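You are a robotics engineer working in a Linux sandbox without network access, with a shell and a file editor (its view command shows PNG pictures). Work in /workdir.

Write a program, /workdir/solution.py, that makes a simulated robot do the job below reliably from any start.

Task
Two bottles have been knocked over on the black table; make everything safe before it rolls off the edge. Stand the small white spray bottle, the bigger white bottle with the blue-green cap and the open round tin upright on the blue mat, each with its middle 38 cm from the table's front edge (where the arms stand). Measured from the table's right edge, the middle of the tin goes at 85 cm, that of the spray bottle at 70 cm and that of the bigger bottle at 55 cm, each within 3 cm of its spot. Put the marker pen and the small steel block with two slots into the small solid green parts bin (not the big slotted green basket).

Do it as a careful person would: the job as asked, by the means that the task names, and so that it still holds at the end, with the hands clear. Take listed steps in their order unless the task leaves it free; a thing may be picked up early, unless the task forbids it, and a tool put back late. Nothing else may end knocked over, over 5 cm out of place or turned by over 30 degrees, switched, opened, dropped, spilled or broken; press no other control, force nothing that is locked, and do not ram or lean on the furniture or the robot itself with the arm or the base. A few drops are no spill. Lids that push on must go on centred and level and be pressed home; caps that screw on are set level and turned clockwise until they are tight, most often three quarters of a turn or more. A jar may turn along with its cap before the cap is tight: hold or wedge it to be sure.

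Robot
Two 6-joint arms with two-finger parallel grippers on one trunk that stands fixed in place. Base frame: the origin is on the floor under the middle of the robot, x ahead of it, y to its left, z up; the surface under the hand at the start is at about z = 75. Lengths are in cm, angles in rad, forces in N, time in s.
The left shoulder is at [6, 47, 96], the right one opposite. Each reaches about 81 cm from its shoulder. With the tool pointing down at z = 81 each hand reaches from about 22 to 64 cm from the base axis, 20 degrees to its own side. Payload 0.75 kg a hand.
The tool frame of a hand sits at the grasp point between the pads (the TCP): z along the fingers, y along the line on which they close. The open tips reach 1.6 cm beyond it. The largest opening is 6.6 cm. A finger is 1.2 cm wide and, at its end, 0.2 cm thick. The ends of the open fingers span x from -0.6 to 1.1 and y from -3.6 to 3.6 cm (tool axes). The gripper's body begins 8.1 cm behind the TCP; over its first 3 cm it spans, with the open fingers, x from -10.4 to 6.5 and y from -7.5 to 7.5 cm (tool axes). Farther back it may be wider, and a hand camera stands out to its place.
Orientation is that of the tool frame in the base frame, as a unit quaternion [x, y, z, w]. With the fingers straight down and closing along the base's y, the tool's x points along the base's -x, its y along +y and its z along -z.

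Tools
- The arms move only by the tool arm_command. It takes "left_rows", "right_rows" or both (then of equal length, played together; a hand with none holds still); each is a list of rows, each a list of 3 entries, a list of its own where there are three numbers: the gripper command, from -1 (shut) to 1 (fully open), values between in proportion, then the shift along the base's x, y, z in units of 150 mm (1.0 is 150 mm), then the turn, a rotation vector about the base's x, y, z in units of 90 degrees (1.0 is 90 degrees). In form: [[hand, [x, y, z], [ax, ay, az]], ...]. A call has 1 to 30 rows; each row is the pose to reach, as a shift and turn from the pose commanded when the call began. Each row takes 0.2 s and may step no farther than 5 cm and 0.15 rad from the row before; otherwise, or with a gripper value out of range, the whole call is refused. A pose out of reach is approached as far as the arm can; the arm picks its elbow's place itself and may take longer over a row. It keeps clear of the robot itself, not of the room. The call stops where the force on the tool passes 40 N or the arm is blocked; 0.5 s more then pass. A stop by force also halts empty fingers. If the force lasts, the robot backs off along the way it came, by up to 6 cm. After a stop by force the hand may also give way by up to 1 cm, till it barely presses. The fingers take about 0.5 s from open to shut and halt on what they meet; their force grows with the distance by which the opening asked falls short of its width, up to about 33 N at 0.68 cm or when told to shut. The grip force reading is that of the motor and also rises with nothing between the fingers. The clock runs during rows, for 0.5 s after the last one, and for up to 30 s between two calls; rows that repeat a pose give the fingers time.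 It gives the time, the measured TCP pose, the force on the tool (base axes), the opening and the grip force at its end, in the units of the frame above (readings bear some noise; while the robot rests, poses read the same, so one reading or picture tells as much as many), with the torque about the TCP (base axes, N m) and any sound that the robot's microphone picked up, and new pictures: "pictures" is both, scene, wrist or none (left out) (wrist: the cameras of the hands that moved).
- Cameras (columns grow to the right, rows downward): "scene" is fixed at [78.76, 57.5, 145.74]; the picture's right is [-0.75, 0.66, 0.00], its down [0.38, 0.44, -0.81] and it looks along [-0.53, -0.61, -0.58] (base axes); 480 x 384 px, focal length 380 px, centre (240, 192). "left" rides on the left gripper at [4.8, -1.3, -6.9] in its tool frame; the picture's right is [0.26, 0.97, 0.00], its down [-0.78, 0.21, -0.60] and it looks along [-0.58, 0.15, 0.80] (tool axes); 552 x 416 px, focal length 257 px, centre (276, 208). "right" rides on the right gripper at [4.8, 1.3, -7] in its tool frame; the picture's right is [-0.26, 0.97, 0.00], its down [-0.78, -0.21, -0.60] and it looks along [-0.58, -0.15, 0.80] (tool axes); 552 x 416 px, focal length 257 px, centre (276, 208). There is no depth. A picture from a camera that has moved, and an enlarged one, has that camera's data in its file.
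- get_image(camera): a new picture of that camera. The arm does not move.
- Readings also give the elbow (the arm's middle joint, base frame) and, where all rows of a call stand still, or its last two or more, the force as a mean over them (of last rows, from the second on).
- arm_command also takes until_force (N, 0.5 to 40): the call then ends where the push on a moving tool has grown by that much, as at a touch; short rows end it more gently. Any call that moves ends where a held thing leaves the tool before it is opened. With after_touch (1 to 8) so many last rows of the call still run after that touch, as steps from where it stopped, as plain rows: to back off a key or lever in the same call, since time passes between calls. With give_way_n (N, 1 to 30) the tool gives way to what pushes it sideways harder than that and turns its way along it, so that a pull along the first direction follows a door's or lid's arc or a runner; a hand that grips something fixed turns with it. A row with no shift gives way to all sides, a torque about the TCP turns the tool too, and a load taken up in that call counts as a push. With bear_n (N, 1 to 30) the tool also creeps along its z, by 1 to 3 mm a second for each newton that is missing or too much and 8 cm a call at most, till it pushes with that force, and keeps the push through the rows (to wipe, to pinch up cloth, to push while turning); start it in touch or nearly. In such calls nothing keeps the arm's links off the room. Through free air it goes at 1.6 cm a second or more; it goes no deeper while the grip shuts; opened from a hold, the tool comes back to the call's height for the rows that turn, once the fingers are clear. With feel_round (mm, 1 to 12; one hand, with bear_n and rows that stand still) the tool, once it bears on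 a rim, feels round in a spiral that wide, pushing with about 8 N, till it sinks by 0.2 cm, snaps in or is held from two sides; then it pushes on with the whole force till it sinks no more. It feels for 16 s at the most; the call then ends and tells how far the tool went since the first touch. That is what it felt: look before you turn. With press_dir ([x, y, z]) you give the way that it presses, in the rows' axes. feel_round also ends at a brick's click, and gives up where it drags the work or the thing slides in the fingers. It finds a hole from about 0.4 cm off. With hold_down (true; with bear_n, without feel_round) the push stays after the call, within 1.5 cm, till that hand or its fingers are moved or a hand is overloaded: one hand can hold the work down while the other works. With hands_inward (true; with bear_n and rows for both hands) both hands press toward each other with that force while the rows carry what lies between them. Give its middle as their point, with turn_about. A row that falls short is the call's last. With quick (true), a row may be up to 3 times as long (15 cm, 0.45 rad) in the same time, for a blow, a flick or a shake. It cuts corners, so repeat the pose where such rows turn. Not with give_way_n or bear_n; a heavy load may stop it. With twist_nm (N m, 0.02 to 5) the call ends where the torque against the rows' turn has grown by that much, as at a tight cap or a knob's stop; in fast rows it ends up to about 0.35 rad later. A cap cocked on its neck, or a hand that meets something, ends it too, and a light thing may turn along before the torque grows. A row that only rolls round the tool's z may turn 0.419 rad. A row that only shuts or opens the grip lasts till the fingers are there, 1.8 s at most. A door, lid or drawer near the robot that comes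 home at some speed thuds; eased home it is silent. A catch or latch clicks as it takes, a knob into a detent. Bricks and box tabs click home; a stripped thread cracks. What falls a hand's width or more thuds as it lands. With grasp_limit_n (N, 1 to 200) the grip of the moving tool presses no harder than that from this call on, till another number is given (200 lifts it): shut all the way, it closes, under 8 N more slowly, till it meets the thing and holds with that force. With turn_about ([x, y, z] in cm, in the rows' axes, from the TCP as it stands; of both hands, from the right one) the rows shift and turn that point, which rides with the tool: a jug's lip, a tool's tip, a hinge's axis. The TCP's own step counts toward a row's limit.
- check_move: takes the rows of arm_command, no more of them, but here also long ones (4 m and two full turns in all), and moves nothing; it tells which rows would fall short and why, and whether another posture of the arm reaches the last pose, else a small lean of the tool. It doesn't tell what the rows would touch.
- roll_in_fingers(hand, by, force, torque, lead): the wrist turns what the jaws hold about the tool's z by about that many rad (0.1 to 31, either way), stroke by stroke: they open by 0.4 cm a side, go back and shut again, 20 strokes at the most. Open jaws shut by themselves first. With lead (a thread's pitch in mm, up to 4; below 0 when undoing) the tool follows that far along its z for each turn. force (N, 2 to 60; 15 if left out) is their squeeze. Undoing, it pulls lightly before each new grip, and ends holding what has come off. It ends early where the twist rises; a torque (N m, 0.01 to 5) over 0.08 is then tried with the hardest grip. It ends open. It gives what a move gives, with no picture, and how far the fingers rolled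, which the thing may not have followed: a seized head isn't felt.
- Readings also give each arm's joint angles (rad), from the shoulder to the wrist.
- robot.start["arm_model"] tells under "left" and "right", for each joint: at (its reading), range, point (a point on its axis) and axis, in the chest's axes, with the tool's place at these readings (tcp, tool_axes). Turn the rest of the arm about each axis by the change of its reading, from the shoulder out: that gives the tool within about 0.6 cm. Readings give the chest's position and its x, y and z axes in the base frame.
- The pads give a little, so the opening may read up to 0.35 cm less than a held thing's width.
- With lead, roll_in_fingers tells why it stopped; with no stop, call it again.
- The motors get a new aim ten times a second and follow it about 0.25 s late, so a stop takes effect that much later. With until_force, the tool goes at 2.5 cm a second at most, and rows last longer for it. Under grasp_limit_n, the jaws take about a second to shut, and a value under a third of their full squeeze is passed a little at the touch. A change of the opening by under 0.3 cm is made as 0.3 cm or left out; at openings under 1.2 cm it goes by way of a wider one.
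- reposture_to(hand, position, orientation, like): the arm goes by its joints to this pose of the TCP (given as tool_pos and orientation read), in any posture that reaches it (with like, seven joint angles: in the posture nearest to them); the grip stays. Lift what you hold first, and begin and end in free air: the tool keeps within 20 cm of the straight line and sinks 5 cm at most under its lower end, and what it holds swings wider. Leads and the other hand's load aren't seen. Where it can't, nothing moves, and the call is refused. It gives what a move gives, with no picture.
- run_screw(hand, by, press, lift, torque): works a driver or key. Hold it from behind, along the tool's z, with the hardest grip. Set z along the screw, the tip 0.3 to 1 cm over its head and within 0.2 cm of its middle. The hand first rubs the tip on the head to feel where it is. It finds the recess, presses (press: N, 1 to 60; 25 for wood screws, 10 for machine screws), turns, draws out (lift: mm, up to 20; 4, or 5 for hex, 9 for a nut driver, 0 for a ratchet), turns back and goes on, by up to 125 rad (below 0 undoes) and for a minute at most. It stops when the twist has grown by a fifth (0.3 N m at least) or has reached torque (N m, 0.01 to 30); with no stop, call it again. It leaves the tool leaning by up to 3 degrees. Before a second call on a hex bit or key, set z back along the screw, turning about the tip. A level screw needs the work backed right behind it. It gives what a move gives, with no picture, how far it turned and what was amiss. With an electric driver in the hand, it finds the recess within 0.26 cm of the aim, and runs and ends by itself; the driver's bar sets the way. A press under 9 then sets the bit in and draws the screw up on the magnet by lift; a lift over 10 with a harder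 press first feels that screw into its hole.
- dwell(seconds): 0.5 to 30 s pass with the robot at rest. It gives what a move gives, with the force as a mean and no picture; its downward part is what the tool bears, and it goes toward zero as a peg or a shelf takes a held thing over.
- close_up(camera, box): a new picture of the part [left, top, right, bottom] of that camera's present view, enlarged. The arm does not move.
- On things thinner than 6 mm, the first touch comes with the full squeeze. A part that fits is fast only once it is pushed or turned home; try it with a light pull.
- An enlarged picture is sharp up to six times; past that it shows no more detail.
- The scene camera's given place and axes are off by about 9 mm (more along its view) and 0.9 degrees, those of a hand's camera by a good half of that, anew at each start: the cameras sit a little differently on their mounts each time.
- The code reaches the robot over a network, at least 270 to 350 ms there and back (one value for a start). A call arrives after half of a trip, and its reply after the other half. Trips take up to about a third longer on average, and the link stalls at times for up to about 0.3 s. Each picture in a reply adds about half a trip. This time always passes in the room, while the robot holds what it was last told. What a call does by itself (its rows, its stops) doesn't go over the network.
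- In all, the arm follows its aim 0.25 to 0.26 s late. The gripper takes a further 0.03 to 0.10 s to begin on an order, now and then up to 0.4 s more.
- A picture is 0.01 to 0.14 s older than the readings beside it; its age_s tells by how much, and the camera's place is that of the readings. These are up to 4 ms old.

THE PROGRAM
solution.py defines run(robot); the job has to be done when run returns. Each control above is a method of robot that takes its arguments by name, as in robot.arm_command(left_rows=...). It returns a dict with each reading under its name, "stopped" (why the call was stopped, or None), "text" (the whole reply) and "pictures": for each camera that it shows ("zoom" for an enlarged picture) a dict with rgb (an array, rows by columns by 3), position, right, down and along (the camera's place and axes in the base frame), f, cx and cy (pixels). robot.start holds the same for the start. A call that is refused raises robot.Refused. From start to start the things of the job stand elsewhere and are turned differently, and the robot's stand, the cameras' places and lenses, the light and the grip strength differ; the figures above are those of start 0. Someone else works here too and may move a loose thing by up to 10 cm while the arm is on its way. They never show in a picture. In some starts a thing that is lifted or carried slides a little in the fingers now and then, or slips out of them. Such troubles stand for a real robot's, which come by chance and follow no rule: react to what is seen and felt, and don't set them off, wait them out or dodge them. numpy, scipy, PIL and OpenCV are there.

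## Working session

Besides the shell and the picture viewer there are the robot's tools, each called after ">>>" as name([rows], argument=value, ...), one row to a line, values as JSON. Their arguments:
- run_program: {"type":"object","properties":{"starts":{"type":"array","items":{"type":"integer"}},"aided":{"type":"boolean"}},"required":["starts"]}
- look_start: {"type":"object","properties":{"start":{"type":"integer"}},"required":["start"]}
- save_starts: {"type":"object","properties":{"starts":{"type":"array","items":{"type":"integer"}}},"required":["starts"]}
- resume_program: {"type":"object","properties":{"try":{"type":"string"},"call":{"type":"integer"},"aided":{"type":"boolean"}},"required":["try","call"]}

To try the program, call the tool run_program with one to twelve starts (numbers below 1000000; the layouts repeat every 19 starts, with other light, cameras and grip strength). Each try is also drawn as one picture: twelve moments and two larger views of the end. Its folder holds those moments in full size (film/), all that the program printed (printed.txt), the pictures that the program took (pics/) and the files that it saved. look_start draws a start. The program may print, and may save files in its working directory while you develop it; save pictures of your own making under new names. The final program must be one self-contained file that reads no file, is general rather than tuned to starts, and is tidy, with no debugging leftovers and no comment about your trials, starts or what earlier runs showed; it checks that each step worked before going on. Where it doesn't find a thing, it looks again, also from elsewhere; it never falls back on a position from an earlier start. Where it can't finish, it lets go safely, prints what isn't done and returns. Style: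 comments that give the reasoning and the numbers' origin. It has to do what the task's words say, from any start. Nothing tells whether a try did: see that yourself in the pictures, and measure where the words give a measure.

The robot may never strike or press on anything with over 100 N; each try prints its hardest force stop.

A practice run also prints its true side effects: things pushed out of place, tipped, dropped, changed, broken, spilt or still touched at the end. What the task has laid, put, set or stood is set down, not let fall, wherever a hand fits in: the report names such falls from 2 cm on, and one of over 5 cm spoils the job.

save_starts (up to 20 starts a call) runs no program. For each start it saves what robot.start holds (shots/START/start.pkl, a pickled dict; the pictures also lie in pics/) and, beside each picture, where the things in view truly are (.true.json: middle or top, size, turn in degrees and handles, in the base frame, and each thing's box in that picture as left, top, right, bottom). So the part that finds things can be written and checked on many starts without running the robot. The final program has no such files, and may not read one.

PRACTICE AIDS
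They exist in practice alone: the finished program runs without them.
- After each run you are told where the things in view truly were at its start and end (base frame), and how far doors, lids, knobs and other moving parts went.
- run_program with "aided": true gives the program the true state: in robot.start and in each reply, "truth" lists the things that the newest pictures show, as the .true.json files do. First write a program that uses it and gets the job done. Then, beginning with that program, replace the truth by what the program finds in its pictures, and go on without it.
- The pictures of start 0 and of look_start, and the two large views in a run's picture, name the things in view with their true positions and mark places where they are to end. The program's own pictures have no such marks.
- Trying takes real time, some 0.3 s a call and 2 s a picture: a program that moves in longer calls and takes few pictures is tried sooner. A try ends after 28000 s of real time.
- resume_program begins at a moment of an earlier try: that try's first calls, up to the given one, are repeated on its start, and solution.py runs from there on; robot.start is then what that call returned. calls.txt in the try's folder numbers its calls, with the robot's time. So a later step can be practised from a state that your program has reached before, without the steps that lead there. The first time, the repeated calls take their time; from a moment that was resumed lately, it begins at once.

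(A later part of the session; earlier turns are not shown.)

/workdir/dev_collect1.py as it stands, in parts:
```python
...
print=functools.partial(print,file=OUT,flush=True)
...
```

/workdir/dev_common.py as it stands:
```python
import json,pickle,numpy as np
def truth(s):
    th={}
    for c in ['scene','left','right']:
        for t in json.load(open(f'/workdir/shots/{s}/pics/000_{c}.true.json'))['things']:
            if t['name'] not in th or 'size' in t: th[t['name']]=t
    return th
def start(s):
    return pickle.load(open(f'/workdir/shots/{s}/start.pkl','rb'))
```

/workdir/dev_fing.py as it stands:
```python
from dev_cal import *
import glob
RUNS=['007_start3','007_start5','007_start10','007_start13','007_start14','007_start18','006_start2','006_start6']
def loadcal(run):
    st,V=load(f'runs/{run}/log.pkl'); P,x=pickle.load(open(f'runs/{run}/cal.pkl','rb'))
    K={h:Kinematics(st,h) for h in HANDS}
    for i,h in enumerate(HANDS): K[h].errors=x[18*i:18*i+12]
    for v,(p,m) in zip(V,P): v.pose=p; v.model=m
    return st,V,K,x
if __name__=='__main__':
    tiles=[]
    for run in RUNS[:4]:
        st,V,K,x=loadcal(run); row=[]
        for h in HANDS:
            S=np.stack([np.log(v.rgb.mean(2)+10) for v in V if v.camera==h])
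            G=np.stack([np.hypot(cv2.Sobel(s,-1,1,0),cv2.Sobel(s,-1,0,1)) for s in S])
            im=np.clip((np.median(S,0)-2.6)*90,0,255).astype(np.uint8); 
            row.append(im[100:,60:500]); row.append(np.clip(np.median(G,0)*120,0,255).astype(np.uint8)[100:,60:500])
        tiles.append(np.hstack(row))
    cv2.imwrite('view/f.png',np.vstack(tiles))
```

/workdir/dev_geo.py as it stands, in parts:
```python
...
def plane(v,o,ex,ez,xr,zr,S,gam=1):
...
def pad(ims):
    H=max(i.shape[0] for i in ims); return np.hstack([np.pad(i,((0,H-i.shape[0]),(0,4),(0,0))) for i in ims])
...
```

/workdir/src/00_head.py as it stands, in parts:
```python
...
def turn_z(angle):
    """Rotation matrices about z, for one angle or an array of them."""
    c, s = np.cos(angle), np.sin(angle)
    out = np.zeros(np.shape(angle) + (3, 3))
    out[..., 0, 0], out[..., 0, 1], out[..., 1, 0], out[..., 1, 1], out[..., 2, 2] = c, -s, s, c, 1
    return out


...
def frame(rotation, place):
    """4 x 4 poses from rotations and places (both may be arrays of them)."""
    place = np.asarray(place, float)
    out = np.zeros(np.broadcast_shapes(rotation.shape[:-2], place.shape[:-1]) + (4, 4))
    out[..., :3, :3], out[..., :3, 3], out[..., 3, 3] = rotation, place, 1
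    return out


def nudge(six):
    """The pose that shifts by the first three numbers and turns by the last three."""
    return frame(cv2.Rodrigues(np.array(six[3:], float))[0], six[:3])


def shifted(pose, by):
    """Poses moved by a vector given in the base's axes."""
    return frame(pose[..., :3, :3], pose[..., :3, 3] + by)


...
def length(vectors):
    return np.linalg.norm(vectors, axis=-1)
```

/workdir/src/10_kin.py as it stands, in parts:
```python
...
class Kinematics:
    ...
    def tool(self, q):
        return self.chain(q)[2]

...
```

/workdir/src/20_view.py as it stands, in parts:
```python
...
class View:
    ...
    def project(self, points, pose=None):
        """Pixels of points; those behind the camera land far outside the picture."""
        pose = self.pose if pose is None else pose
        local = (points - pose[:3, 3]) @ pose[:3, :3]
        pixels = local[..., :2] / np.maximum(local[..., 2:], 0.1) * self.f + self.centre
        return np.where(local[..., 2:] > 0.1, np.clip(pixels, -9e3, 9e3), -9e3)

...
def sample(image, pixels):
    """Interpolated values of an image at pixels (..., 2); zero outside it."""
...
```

View /workdir/view/g.png

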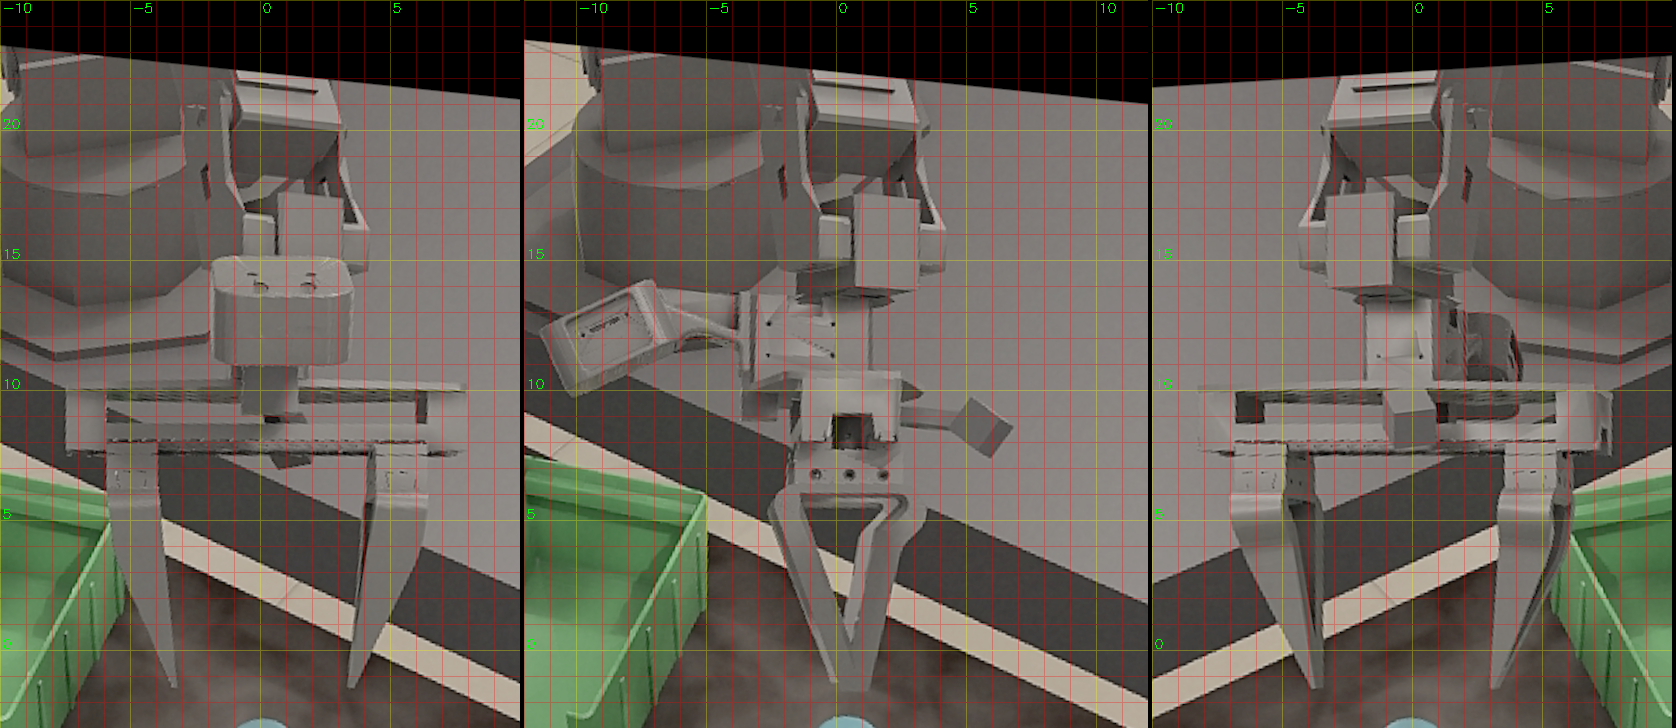

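View /workdir/view/g2.png

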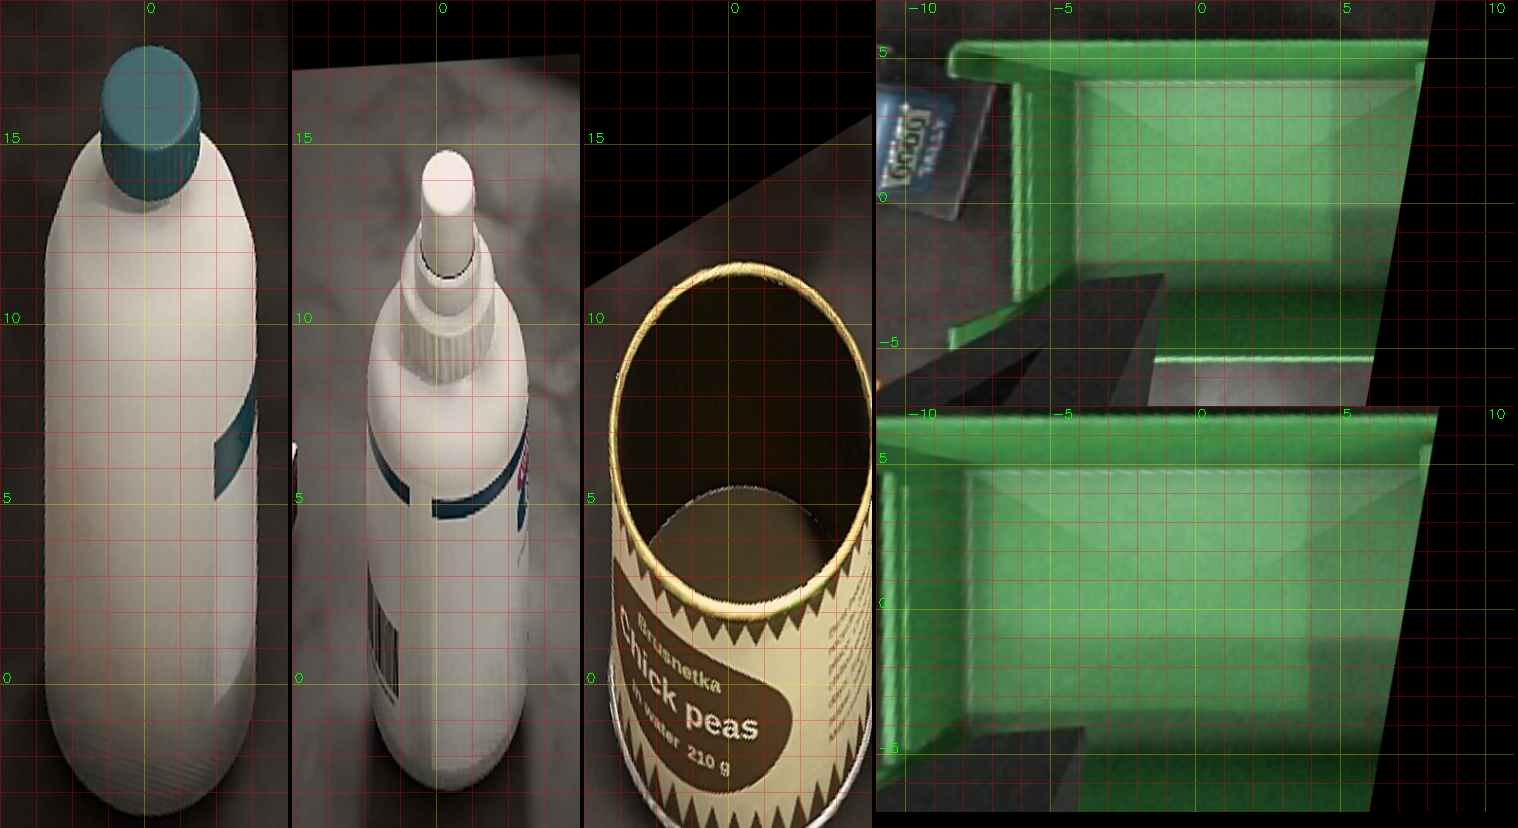

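View /workdir/view/g3.png

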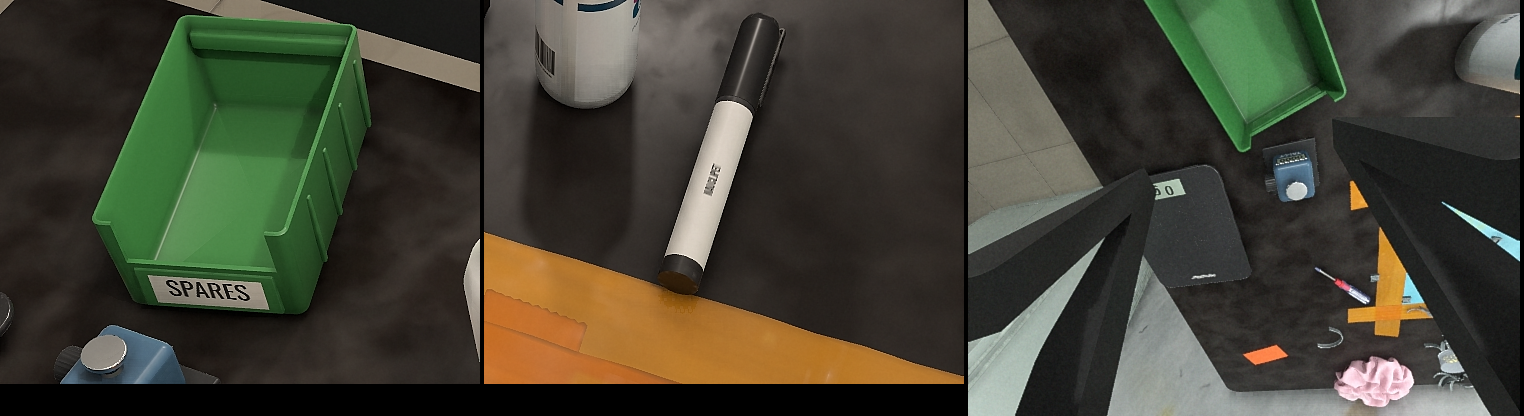

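```bash
cd /workdir
cat > dev_geo2.py <<'EOF'
from dev_geo import *
from dev_common import truth
def best(V,c):
    s=[(v.f/length(v.pose[:3,3]-c)*((v.pose[2,3]-c[2])/length(v.pose[:3,3]-c))**4 if all(sample(np.ascontiguousarray(v.free).astype(np.float32),v.project(c+np.array(d)))>0.9 for d in ([7,0,0],[-7,0,0],[0,7,0],[0,-7,0],[0,0,0])) else 0) for v in V]
    return V[int(np.argmax(s))]
ims=[]
for run,s,name,top,off in (('006_start6',6,'refill bottle','refill cap',7.9),('007_start10',10,'white spray bottle','spray button',5.4),('008_start4',4,'marker pen',None,6.75)):
    st,V,K,x=loadcal(run); t=truth(s); c=np.array(t[name]['centre'])
    a=np.array(t[top]['centre'])-c if top else turn_z(np.radians(t[name]['yaw']))[:,0]; a[2]=0; a/=length(a)
    v=best(V,c); e=np.cross(a,c-v.pose[:3,3]); e/=length(e)
    ims.append(plane(v,c-a*off,e,a,(-4,4),(-1,17),34))
st,V,K,x=loadcal('008_start4')
ims.append(np.vstack([plane(v,np.array([0,-55,83.3]),np.array([0,1.,0]),np.array([-1.,0,0]),(-12,12),(-24,-8),19) for v in (V[3],V[8])]))
cv2.imwrite('view/g.png',pad(ims)[:,:,::-1])
EOF
python3 dev_geo2.py
```

```text
(no output)
```

View /workdir/view/g.png

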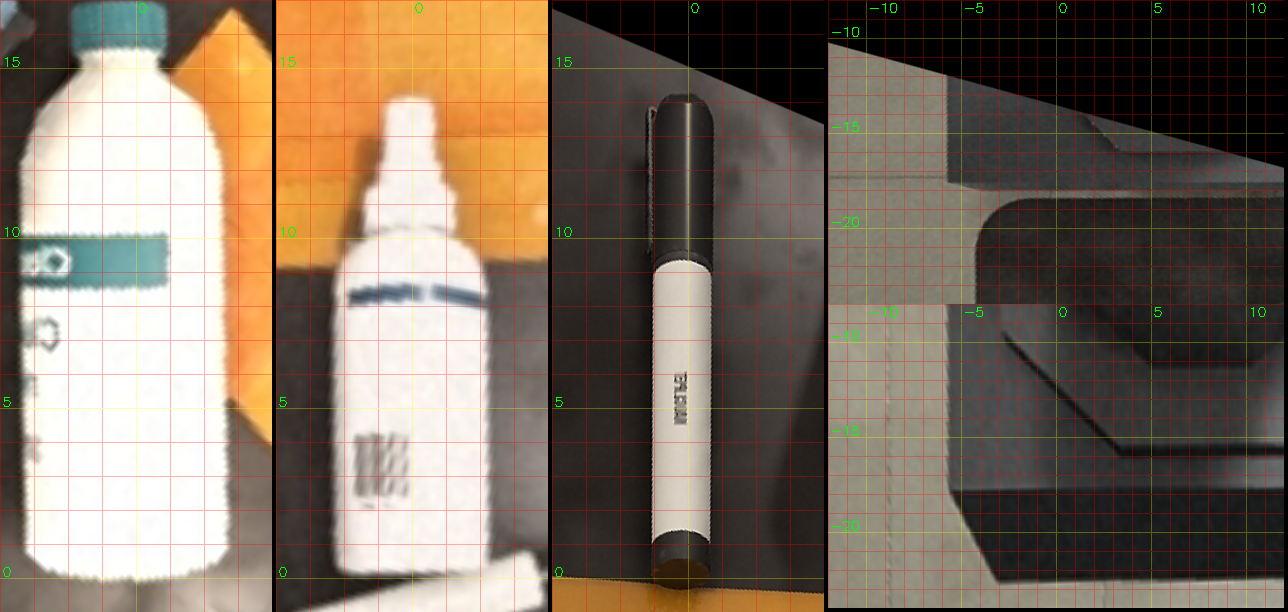

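```bash
cd /workdir; cat > dev_fing2.py <<'EOF'
from dev_fing import *
from scipy.optimize import least_squares
D=[]
for run in RUNS+['008_start4']:
    st,V,K,x=loadcal(run)
    for i,h in enumerate(HANDS):
        vs=[v for v in V if v.camera==h]; im=np.mean([np.log(v.rgb.mean(2)+10) for v in vs],0).astype(np.float32)
        M=np.array([np.linalg.inv(K[h].tool(v.joints[h]))@v.read for v in vs]); M0=frame(Rotation.from_matrix(M[:,:3,:3]).mean().as_matrix(),M[:,:3,3].mean(0))
        D.append((vs[0],cv2.GaussianBlur(im,(0,0),.8),M0@nudge(x[18*i+12:18*i+18]),M0))
print('nominal',D[0][3][:3,3],D[1][3][:3,3],np.mean([d[2][:3,3]-d[3][:3,3] for d in D],0))
def segs(g):
    xa,xb,yb,xc,yc,xd,yd,ya,z=g
    A,B,C,E=np.array([[xa,ya,z],[xb,yb,z],[xc,yc,-3],[xd,yd,-1.5]])
    S=np.array([[E,A],[A,B],[B,C]]); return np.concatenate([S,(S*[1,-1,1])[:,::-1]])
def pts(g,v,T):
    S=v.project(segs(g),T); d=S[:,1]-S[:,0]; n=np.stack([d[:,1],-d[:,0]],-1)/length(d)[:,None]
    t=np.linspace(.12,.88,14); P=S[:,None,0]+t[None,:,None]*d[:,None]; return P,n
g=np.array([0.9,-.15,3.3,-1.4,3.5,1.5,4.6,3.45,1.56]); m=np.zeros((len(D),3))
for reach in (14,10,6,3,3):
    F=[]
    for (v,im,T,_),mm in zip(D,m):
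        P,n=pts(g,v,shifted(T,mm)); o=np.arange(-reach-1,reach+1.1,.25); pr=sample(im,P[:,:,None]+n[:,None,None]*o[:,None])
        if reach==14 and len(F)==0: print('normal check',n)
        gr=-(pr[...,8:]-pr[...,:-8]); k=gr.argmax(-1); ok=(gr.max(-1)>.12)&(P[...,0]>20)&(P[...,0]<530)&(P[...,1]<395)
        F.append((P+n[:,None]*o[4:-4][k][...,None],ok))
    def res(z):
        g=z[:9]; m=z[9:].reshape(-1,3); o=[]
        for (v,im,T,_),mm,(Q,ok) in zip(D,m,F):
            P,n=pts(g,v,shifted(T,mm)); o.append((((Q-P)*n[:,None]).sum(-1))[ok])
        return np.concatenate(o+[m.ravel()/.2,[(g[8]-1.56)/.03,(g[2]-3.3)/.1]])
    r=least_squares(res,np.r_[g,m.ravel()],loss='soft_l1'); g=r.x[:9]; m=r.x[9:].reshape(-1,3); print(g,np.median(abs(r.fun)),len(r.fun))
print(m.T,m.mean(0),m.std(0))
EOF
python3 dev_fing2.py
```

```text
nominal [ 4.74 -1.33 -6.89] [ 4.7   1.26 -6.91] [-0.06  0.06 -0.03]
normal check [[-0.56  0.83]
 [ 0.81  0.59]
 [ 0.99 -0.16]
 [ 0.19  0.98]
 [-0.99  0.11]
 [-0.89 -0.46]]
[ 0.85 -0.15  3.29 -1.73  3.71  1.41  4.82  3.31  1.56] 0.3166768610985515 1550
[ 0.85 -0.16  3.29 -1.72  3.7   1.44  4.75  3.3   1.56] 0.3218887586010826 1567
[ 0.85 -0.17  3.29 -1.72  3.7   1.45  4.73  3.3   1.56] 0.2812079716812218 1566
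[ 0.85 -0.17  3.29 -1.72  3.7   1.45  4.72  3.3   1.56] 0.2643901009751194 1566
[ 0.85 -0.17  3.29 -1.72  3.7   1.45  4.72  3.3   1.56] 0.25910546226516157 1566
[[ 0.18  0.14 -0.04 -0.01 -0.01  0.12 -0.02 -0.16  0.16  0.14 -0.06 -0.01 -0.01 -0.06 -0.01  0.05 -0.14 -0.3 ]
 [ 0.01  0.01  0.05 -0.01 -0.08 -0.05  0.04  0.12  0.05 -0.06  0.02 -0.09 -0.01 -0.03  0.08  0.12  0.18 -0.14]
 [-0.33 -0.41  0.19  0.39  0.11 -0.13  0.15 -0.16 -0.35 -0.22  0.31 -0.02  0.41  0.04  0.03 -0.02 -0.08  0.28]] [-0.    0.01  0.01] [0.12 0.08 0.24]
```

```bash
cd /workdir && ls -la && cat src/00_head.py src/10_kin.py
```

```text
total 96
drwxr-xr-x  8 agent agent 4096 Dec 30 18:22 .
drwxr-xr-x 22 root  root  4096 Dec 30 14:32 ..
-rw-r--r--  1 agent agent 2413 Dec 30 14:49 dev_ba.py
-rw-r--r--  1 agent agent 2192 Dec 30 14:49 dev_ba2.py
-rw-r--r--  1 agent agent 4368 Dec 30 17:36 dev_cal.py
-rw-r--r--  1 agent agent 4697 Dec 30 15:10 dev_collect1.py
-rw-r--r--  1 agent agent  346 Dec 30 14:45 dev_common.py
-rw-r--r--  1 agent agent  990 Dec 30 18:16 dev_fing.py
-rw-r--r--  1 agent agent 1952 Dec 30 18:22 dev_fing2.py
-rw-r--r--  1 agent agent 1920 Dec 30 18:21 dev_geo.py
-rw-r--r--  1 agent agent 1038 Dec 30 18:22 dev_geo2.py
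-rw-r--r--  1 agent agent 1122 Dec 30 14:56 dev_kin.py
-rw-r--r--  1 agent agent 1335 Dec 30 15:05 dev_survey.py
drwxr-xr-x  2 agent agent 4096 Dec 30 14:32 pics
drwxr-xr-x 14 agent agent 4096 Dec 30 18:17 runs
drwxr-xr-x 41 agent agent 4096 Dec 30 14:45 shots
-rw-r--r--  1 agent agent 5464 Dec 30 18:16 solution.py
drwxr-xr-x  2 agent agent 4096 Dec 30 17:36 src
drwxr-xr-x  3 agent agent 4096 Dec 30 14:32 start0
drwxr-xr-x  2 agent agent 4096 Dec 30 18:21 view
"""Stand two bottles and a tin on their spots and put a pen and a block into the parts bin.

The program first photographs the table from a ring of poses. The table's own texture ties the
pictures together, which calibrates both arms and all cameras. It then measures the table's edges,
fits a shape model of each thing to the pictures, and moves the things one by one: plan a grasp
that is free of collisions, look again from close by, grip, carry, set down by touch, and check.
Lengths are in cm, angles in rad and forces in N; places are in the robot's base frame.
"""
import itertools
from dataclasses import dataclass, field

import cv2
import numpy as np
from scipy import ndimage
from scipy.spatial.transform import Rotation

TABLE_Z = 75.0  # from the robot's description; the calibration takes the table top as this plane
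UP = np.array([0.0, 0.0, 1.0])
HANDS = ("left", "right")
MIRROR = {"right": 1.0, "left": -1.0}  # the left arm is the right one mirrored in y


# ---------------------------------------------------------------------------------- geometry
def turn_z(angle):
    """Rotation matrices about z, for one angle or an array of them."""
    c, s = np.cos(angle), np.sin(angle)
    out = np.zeros(np.shape(angle) + (3, 3))
    out[..., 0, 0], out[..., 0, 1], out[..., 1, 0], out[..., 1, 1], out[..., 2, 2] = c, -s, s, c, 1
    return out


def turn_y(angle):
    """Rotation matrices about y, for one angle or an array of them."""
    c, s = np.cos(angle), np.sin(angle)
    out = np.zeros(np.shape(angle) + (3, 3))
    out[..., 0, 0], out[..., 0, 2], out[..., 2, 0], out[..., 2, 2], out[..., 1, 1] = c, s, -s, c, 1
    return out


def frame(rotation, place):
    """4 x 4 poses from rotations and places (both may be arrays of them)."""
    place = np.asarray(place, float)
    out = np.zeros(np.broadcast_shapes(rotation.shape[:-2], place.shape[:-1]) + (4, 4))
    out[..., :3, :3], out[..., :3, 3], out[..., 3, 3] = rotation, place, 1
    return out


def nudge(six):
    """The pose that shifts by the first three numbers and turns by the last three."""
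    return frame(cv2.Rodrigues(np.array(six[3:], float))[0], six[:3])


def shifted(pose, by):
    """Poses moved by a vector given in the base's axes."""
    return frame(pose[..., :3, :3], pose[..., :3, 3] + by)


def carry(pose, points):
    """Points (n x 3) given in a pose's frame, in the outer frame; poses may be stacked."""
    return points @ np.swapaxes(pose[..., :3, :3], -1, -2) + pose[..., None, :3, 3]


def turn_between(start, end):
    """Rotation vector, in the base's axes, that leads from one pose's attitude to another's."""
    return Rotation.from_matrix(end[:3, :3] @ start[:3, :3].T).as_rotvec()


def tool_attitude(heading, tilt, roll=0.0):
    """Fingers down, leaned by `tilt` toward `heading`, then rolled about their own axis."""
    return turn_z(heading) @ turn_y(np.pi - np.asarray(tilt)) @ turn_z(roll)


def length(vectors):
    return np.linalg.norm(vectors, axis=-1)


# -------------------------------------------------------------------------------- kinematics
JOINTS = [0, 1, 3, 4, 5, 6]  # the third of the seven readings is a fixed dummy


class Kinematics:
    """One arm: waist, shoulder, elbow and a wrist whose three axes meet.

    The motors' readings are not the links' true angles. `errors` holds what the calibration
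    finds: six zero offsets and, for each joint, how far it gives under the arm's own weight.
    """

    def __init__(self, start, hand):
        model = start["arm_model"][hand]
        _, shoulder, _, elbow, _, wrist, _ = np.array(model["point"])
        self.mirror = MIRROR[hand]
        self.shoulder = shoulder + start["chest position"]
        self.upper, self.fore = length(elbow - shoulder), length(wrist - elbow)
        self.hand = length(np.array(model["tcp"]) - wrist)
        # The upper arm is cranked: it leans forward by this much at a shoulder reading of zero.
        lean = np.arctan2((elbow - shoulder) @ turn_z(self.mirror * model["at"][0])[:, 0],
                          (elbow - shoulder)[2])
        self.crank = lean - model["at"][1]
        self.low, self.high = np.array(model["range"])[JOINTS].T
        self.errors = np.zeros(12)

    def chain(self, q):
        """Elbow, wrist and tool pose, and the six joint axes, for link angles q (..., 6)."""
        waist = turn_z(self.mirror * q[..., 0])
        elbow = self.shoulder + self.upper * (waist @ turn_y(q[..., 1] + self.crank))[..., 2]
        fore = waist @ turn_y(q[..., 1] + q[..., 2])
        wrist = elbow + self.fore * fore[..., 2]
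        rolled = fore @ turn_z(self.mirror * q[..., 3])
        tool = rolled @ turn_y(q[..., 4]) @ turn_z(self.mirror * q[..., 5])
        axes = (self.mirror * waist[..., 2], waist[..., 1], waist[..., 1],
                self.mirror * fore[..., 2], rolled[..., 1], self.mirror * tool[..., 2])
        return elbow, wrist, frame(tool, wrist + self.hand * tool[..., 2]), axes

    def tool(self, q):
        return self.chain(q)[2]

    def slack(self, q):
        """True link angles less the motors' readings."""
        elbow, wrist, tool, axes = self.chain(q)
        # The hand's weight is taken to hang midway along it, a little toward its bracket.
        weight = (wrist + tool[..., :3, 3]) / 2 - tool[..., :3, 0]
        pivots = (self.shoulder, self.shoulder, elbow, wrist, wrist, wrist)
        levers = [np.sum(axis * np.cross(weight - pivot, -UP), -1)
                  for axis, pivot in zip(axes, pivots)]
        return self.errors[:6] + self.errors[6:] * np.stack(levers, -1)

    def true_tool(self, q):
        """Where the tool really is when the motors read q."""
        return self.tool(q + self.slack(q))

    def solve(self, pose, flip=1.0):
        """Link angles (elbow up) for tool poses; `flip` is the sign of the wrist's bend.

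        A pose beyond reach gives an arm stretched straight, which `room` then rejects.
        """
        reach = pose[..., :3, 3] - self.hand * pose[..., :3, 2] - self.shoulder
        cosine = (length(reach) ** 2 - self.upper ** 2 - self.fore ** 2) / (2 * self.upper * self.fore)
        bend = np.arccos(np.clip(cosine, -1, 1))
        waist = np.arctan2(reach[..., 1], reach[..., 0])
        lean = (np.arctan2(length(reach[..., :2]), reach[..., 2])
                - np.arctan2(self.fore * np.sin(bend), self.upper + self.fore * np.cos(bend)))
        w = np.swapaxes(turn_z(waist) @ turn_y(lean + bend), -1, -2) @ pose[..., :3, :3]
        return np.stack([self.mirror * waist, lean - self.crank, bend + self.crank,
                         self.mirror * np.arctan2(flip * w[..., 1, 2], flip * w[..., 0, 2]),
                         flip * np.arccos(np.clip(w[..., 2, 2], -1, 1)),
                         self.mirror * np.arctan2(flip * w[..., 2, 1], -flip * w[..., 2, 0])], -1)

    def motors(self, pose, flip=1.0):
        """The motor readings at which the tool truly has this pose."""
        links = self.solve(pose, flip)
        return links - self.slack(links)

    def room(self, q):
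        """Angle left to the nearest joint stop, stretched elbow or straight wrist.

        Near those two straight poses the robot's own path following stalls.
        """
        stops = np.minimum(q - self.low, self.high - q).min(-1)
        return np.minimum(stops, np.minimum(q[..., 2] - self.crank - 0.2, np.abs(q[..., 4]) - 0.2))
```

```bash
cd /workdir && cat src/20_view.py dev_cal.py dev_common.py
```

```text
# ----------------------------------------------------------------------------------- pictures
PLATE_X, PLATE_Y, PLATE_Z = 17.0, 61.0, 83.3
MAP_CORNER, MAP_SIZE, MAP_SCALE = np.array([6.0, -90.0]), (72, 180), 5


class View:
    """A picture with its camera's pose, as read and as calibrated."""

    def __init__(self, picture, camera, joints, gaps):
        self.rgb, self.camera, self.joints, self.gaps = picture["rgb"], camera, joints, gaps
        self.f, self.centre = picture["f"], np.array([picture["cx"], picture["cy"]]) - 0.5
        axes = np.array([picture["right"], picture["down"], picture["along"]]).T
        self.read = frame(Rotation.from_matrix(axes).as_matrix(), picture["position"])
        self.pose = self.read
        self.size = np.array(self.rgb.shape[1::-1])

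    def project(self, points, pose=None):
        """Pixels of points; those behind the camera land far outside the picture."""
        pose = self.pose if pose is None else pose
        local = (points - pose[:3, 3]) @ pose[:3, :3]
        pixels = local[..., :2] / np.maximum(local[..., 2:], 0.1) * self.f + self.centre
        return np.where(local[..., 2:] > 0.1, np.clip(pixels, -9e3, 9e3), -9e3)

    def on_table(self, pixels, pose=None):
        """Where the rays through these pixels meet the table top."""
        pose = self.pose if pose is None else pose
        rays = np.column_stack([(pixels - self.centre) / self.f, np.ones(len(pixels))]) @ pose[:3, :3].T
        return pose[:3, 3] + rays * ((TABLE_Z - pose[2, 3]) / rays[:, 2:])


def sample(image, pixels):
    """Interpolated values of an image at pixels (..., 2); zero outside it."""
    flat = pixels.reshape(-1, 2).astype(np.float32)
    count = len(flat)
    flat = np.concatenate([flat, np.zeros((512 - count % 512, 2), np.float32)]).reshape(-1, 512, 2)
    values = cv2.remap(image, flat, None, cv2.INTER_LINEAR)
    return values.reshape((-1,) + image.shape[2:])[:count].reshape(pixels.shape[:-1] + image.shape[2:])


def map_grid(scale=MAP_SCALE, height=0.0):
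    rows, columns = np.mgrid[:MAP_SIZE[0] * scale, :MAP_SIZE[1] * scale] / scale
    return np.stack([rows + MAP_CORNER[0], columns + MAP_CORNER[1], np.full(rows.shape, TABLE_Z + height)], -1)


def table_features(view):
    """SIFT features of the picture laid flat on the table: their pixels and descriptors."""
    grid = map_grid()
    pixels = view.project(grid)
    # The logarithm brings out the black top's faint mottling as strongly as the tape's.
    grey = np.log(cv2.GaussianBlur(view.rgb.mean(2).astype(np.float32), (0, 0), 0.7) + 12)
    flat = np.clip((sample(grey, pixels) - 3.0) * 98, 0, 255).astype(np.uint8)
    free = (sample(view.free.astype(np.float32), pixels) > 0.99) & (length(grid - view.pose[:3, 3]) < 0.3 * view.f)
    free = cv2.erode(free.astype(np.uint8), np.ones((9, 9)))
    sift = cv2.SIFT_create(contrastThreshold=0.006)
    points = sorted({p.pt: p for p in sift.detect(flat, free)}.values(), key=lambda p: -p.response)[:1000]
    if len(points) < 20:
        return np.zeros((0, 2)), np.zeros((0, 128), np.float32)
    for point in points:
        point.angle = 0  # all flattened pictures share the base's axes
    points, descriptors = sift.compute(flat, points)
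    spots = np.array([[*(MAP_CORNER + np.array(p.pt[::-1]) / MAP_SCALE), TABLE_Z] for p in points])
    return view.project(spots), descriptors / length(descriptors)[:, None]


def match(first, second, reach):
    """Pixels in two views that show the same spots of the table, at most `reach` apart as now placed."""
    (pixels_a, codes_a), (pixels_b, codes_b) = first.features, second.features
    if min(len(pixels_a), len(pixels_b)) < 20:
        return None
    spots_a, spots_b = first.on_table(pixels_a)[:, :2], second.on_table(pixels_b)[:, :2]
    apart = (spots_a ** 2).sum(1)[:, None] + (spots_b ** 2).sum(1) - 2 * spots_a @ spots_b.T
    likeness = np.where(apart < reach ** 2, codes_a @ codes_b.T, 0)
    best = likeness.argmax(1)
    rows = np.arange(len(best))
    rows = rows[(likeness.argmax(0)[best] == rows) & (likeness[rows, best] > 0.88)]
    if len(rows) < 12:
        return None
    _, agree = cv2.findHomography(spots_a[rows], spots_b[best[rows]], cv2.RANSAC, 0.25)
    if agree is None or agree.sum() < 12:
        return None
    rows = rows[agree[:, 0] > 0]
    rows = rows[::len(rows) // 60 + 1]
    return pixels_a[rows], pixels_b[best[rows]]


import sys,pickle,time
exec(''.join(open(f'/workdir/src/{n}.py').read() for n in ('00_head','10_kin','20_view')))
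np.set_printoptions(precision=2,suppress=True,linewidth=200)
FM=np.ones((416,552),np.uint8)
for P in ([(195,160),(228,200),(180,416),(0,416),(0,262)],[(352,120),(552,145),(552,416),(478,416),(345,165)]): cv2.fillPoly(FM,[np.array(P)],0)
def load(path):
    L=pickle.load(open(path,'rb')); V=[]; q={}; st=L[0][1]
    for tag,r in L:
        for h in HANDS:
            if h+'_joint angles' in r: q[h]=np.array(r[h+'_joint angles'])[JOINTS]
        for k,p in r['pictures'].items():
            cam='scene' if k=='zoom' else k
            v=View(p,cam,dict(q),None); v.tag=tag
            v.free=np.ones(v.rgb.shape[:2],np.uint8) if cam=='scene' else FM if cam=='right' else FM[:,::-1]
            V.append(v)
    return st,V
def adjust(V,K,pairs,x,sig,loose,iters,scale):
    def poses(x):
        out=[]
        for i,h in enumerate(HANDS): K[h].errors=x[18*i:18*i+12]
        D={h:None for h in HANDS}
        out=[None]*len(V)
        for i,h in enumerate(HANDS):
            ids=[j for j,v in enumerate(V) if v.camera==h]; q=np.array([V[j].joints[h] for j in ids])
            T=K[h].true_tool(q)@np.linalg.inv(K[h].tool(q))@np.array([V[j].read for j in ids])@nudge(x[18*i+12:18*i+18])
            for j,t in zip(ids,T): out[j]=t
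        for j,v in enumerate(V):
            if v.camera=='scene': out[j]=v.read@nudge(x[36:42])
        return np.array(out)
    n=len(V); e=1e-5; N=42
    for it in range(iters):
        base=poses(x[:N]); T=base@np.array([nudge(s) for s in x[N:].reshape(n,6)])
        C=np.zeros((n,6,len(x)))
        for k in range(N):
            y=x[:N].copy(); y[k]+=e; d=np.linalg.inv(base)@poses(y)
            C[:,:,k]=np.stack([d[:,0,3],d[:,1,3],d[:,2,3],d[:,2,1],d[:,0,2],d[:,1,0]],-1)/e
        for j in range(n): C[j,:,N+6*j:N+6*j+6]=np.eye(6)
        C=C.reshape(6*n,-1); H=np.zeros((6*n,6*n)); g=np.zeros(6*n); steps=[nudge(s) for s in np.eye(6)*e]; allr=[]
        for a,b,pa,pb in pairs:
            def res(Ta,Tb):
                P=(V[a].on_table(pa,Ta)+V[b].on_table(pb,Tb))/2
                return np.hstack([V[a].project(P,Ta)-pa,V[b].project(P,Tb)-pb])
            r=res(T[a],T[b]); J=np.stack([res(T[a]@s,T[b])-r for s in steps]+[res(T[a],T[b]@s)-r for s in steps],-1)/e
            sc=max(0.5,scale*0.5**it); w=1/(1+(length(r)/sc)**2)/max(sc,1)**2; allr.append(length(r))
            ix=np.r_[6*a:6*a+6,6*b:6*b+6]
            H[np.ix_(ix,ix)]+=np.einsum('nij,nik,n->jk',J,J,w); g[ix]+=np.einsum('nij,ni,n->j',J,r,w)
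        x=x-np.linalg.solve(C.T@H@C+np.diag(sig**-2),C.T@g+x/sig**2)
    base=poses(x[:N]); T=base@np.array([nudge(s) for s in x[N:].reshape(n,6)])
    for v,t,b in zip(V,T,base): v.pose=t; v.model=b
    return x,np.median(np.concatenate(allr))
def calibrate(st,V,loose=('check',),verbose=True,flex=1):
    K={h:Kinematics(st,h) for h in HANDS}
    arm=[.03]*6+[1e-9,3e-4*flex,5e-4*flex,1e-3*flex,1e-3*flex,1e-9]+[.35]*3+[.006]*3
    sig=np.array(arm*2+[.6,.6,.9]+[.012]*3+sum([[1e-3]*3+[1e-5]*3 if v.camera=='scene' else [2.]*3+[.05]*3 if v.tag in loose else [.1]*3+[.003]*3 for v in V],[]))
    x=np.zeros(len(sig)); t=time.time()
    for reach,iters,scale in ((12,8,30),(1.5,5,2)):
        for v in V: v.features=table_features(v)
        pairs=[(a,b,*m) for a,b in itertools.combinations(range(len(V)),2) if not V[a].camera==V[b].camera=='scene' and (m:=match(V[a],V[b],reach))]
        x,med=adjust(V,K,pairs,x,sig,loose,iters,scale)
        if verbose: print('pairs',len(pairs),'med',round(med,2),'t',round(time.time()-t,1))
    for j,v in enumerate(V): v.nm=sum(len(p[2]) for p in pairs if j in p[:2])
    return K,x
if __name__=='__main__':
  for path in sys.argv[1:]:
    st,V=load(path+'/log.pkl'); print(path); K,x=calibrate(st,V)
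    for i,h in enumerate(HANDS): print(h,'off deg',np.degrees(x[18*i:18*i+6]),'flex mrad/cm',x[18*i+6:18*i+12]*1e3,'mount',x[18*i+12:18*i+15],np.degrees(x[18*i+15:18*i+18]))
    for j,v in enumerate(V):
        if v.camera!='scene' and (v.tag=='check' or len(sys.argv)==2):
            t=np.linalg.inv(v.read)@K[v.camera].tool(v.joints[v.camera])
            print('  ',v.camera[0],v.tag,v.nm,'tcp',((v.pose-v.model)@t)[:3,3],'rot',np.degrees(turn_between(v.model,v.pose)))
    pickle.dump(([(v.pose,v.model) for v in V],x),open(path+'/cal.pkl','wb'))
import json,pickle,numpy as np
def truth(s):
    th={}
    for c in ['scene','left','right']:
        for t in json.load(open(f'/workdir/shots/{s}/pics/000_{c}.true.json'))['things']:
            if t['name'] not in th or 'size' in t: th[t['name']]=t
    return th
def start(s):
    return pickle.load(open(f'/workdir/shots/{s}/start.pkl','rb'))
```

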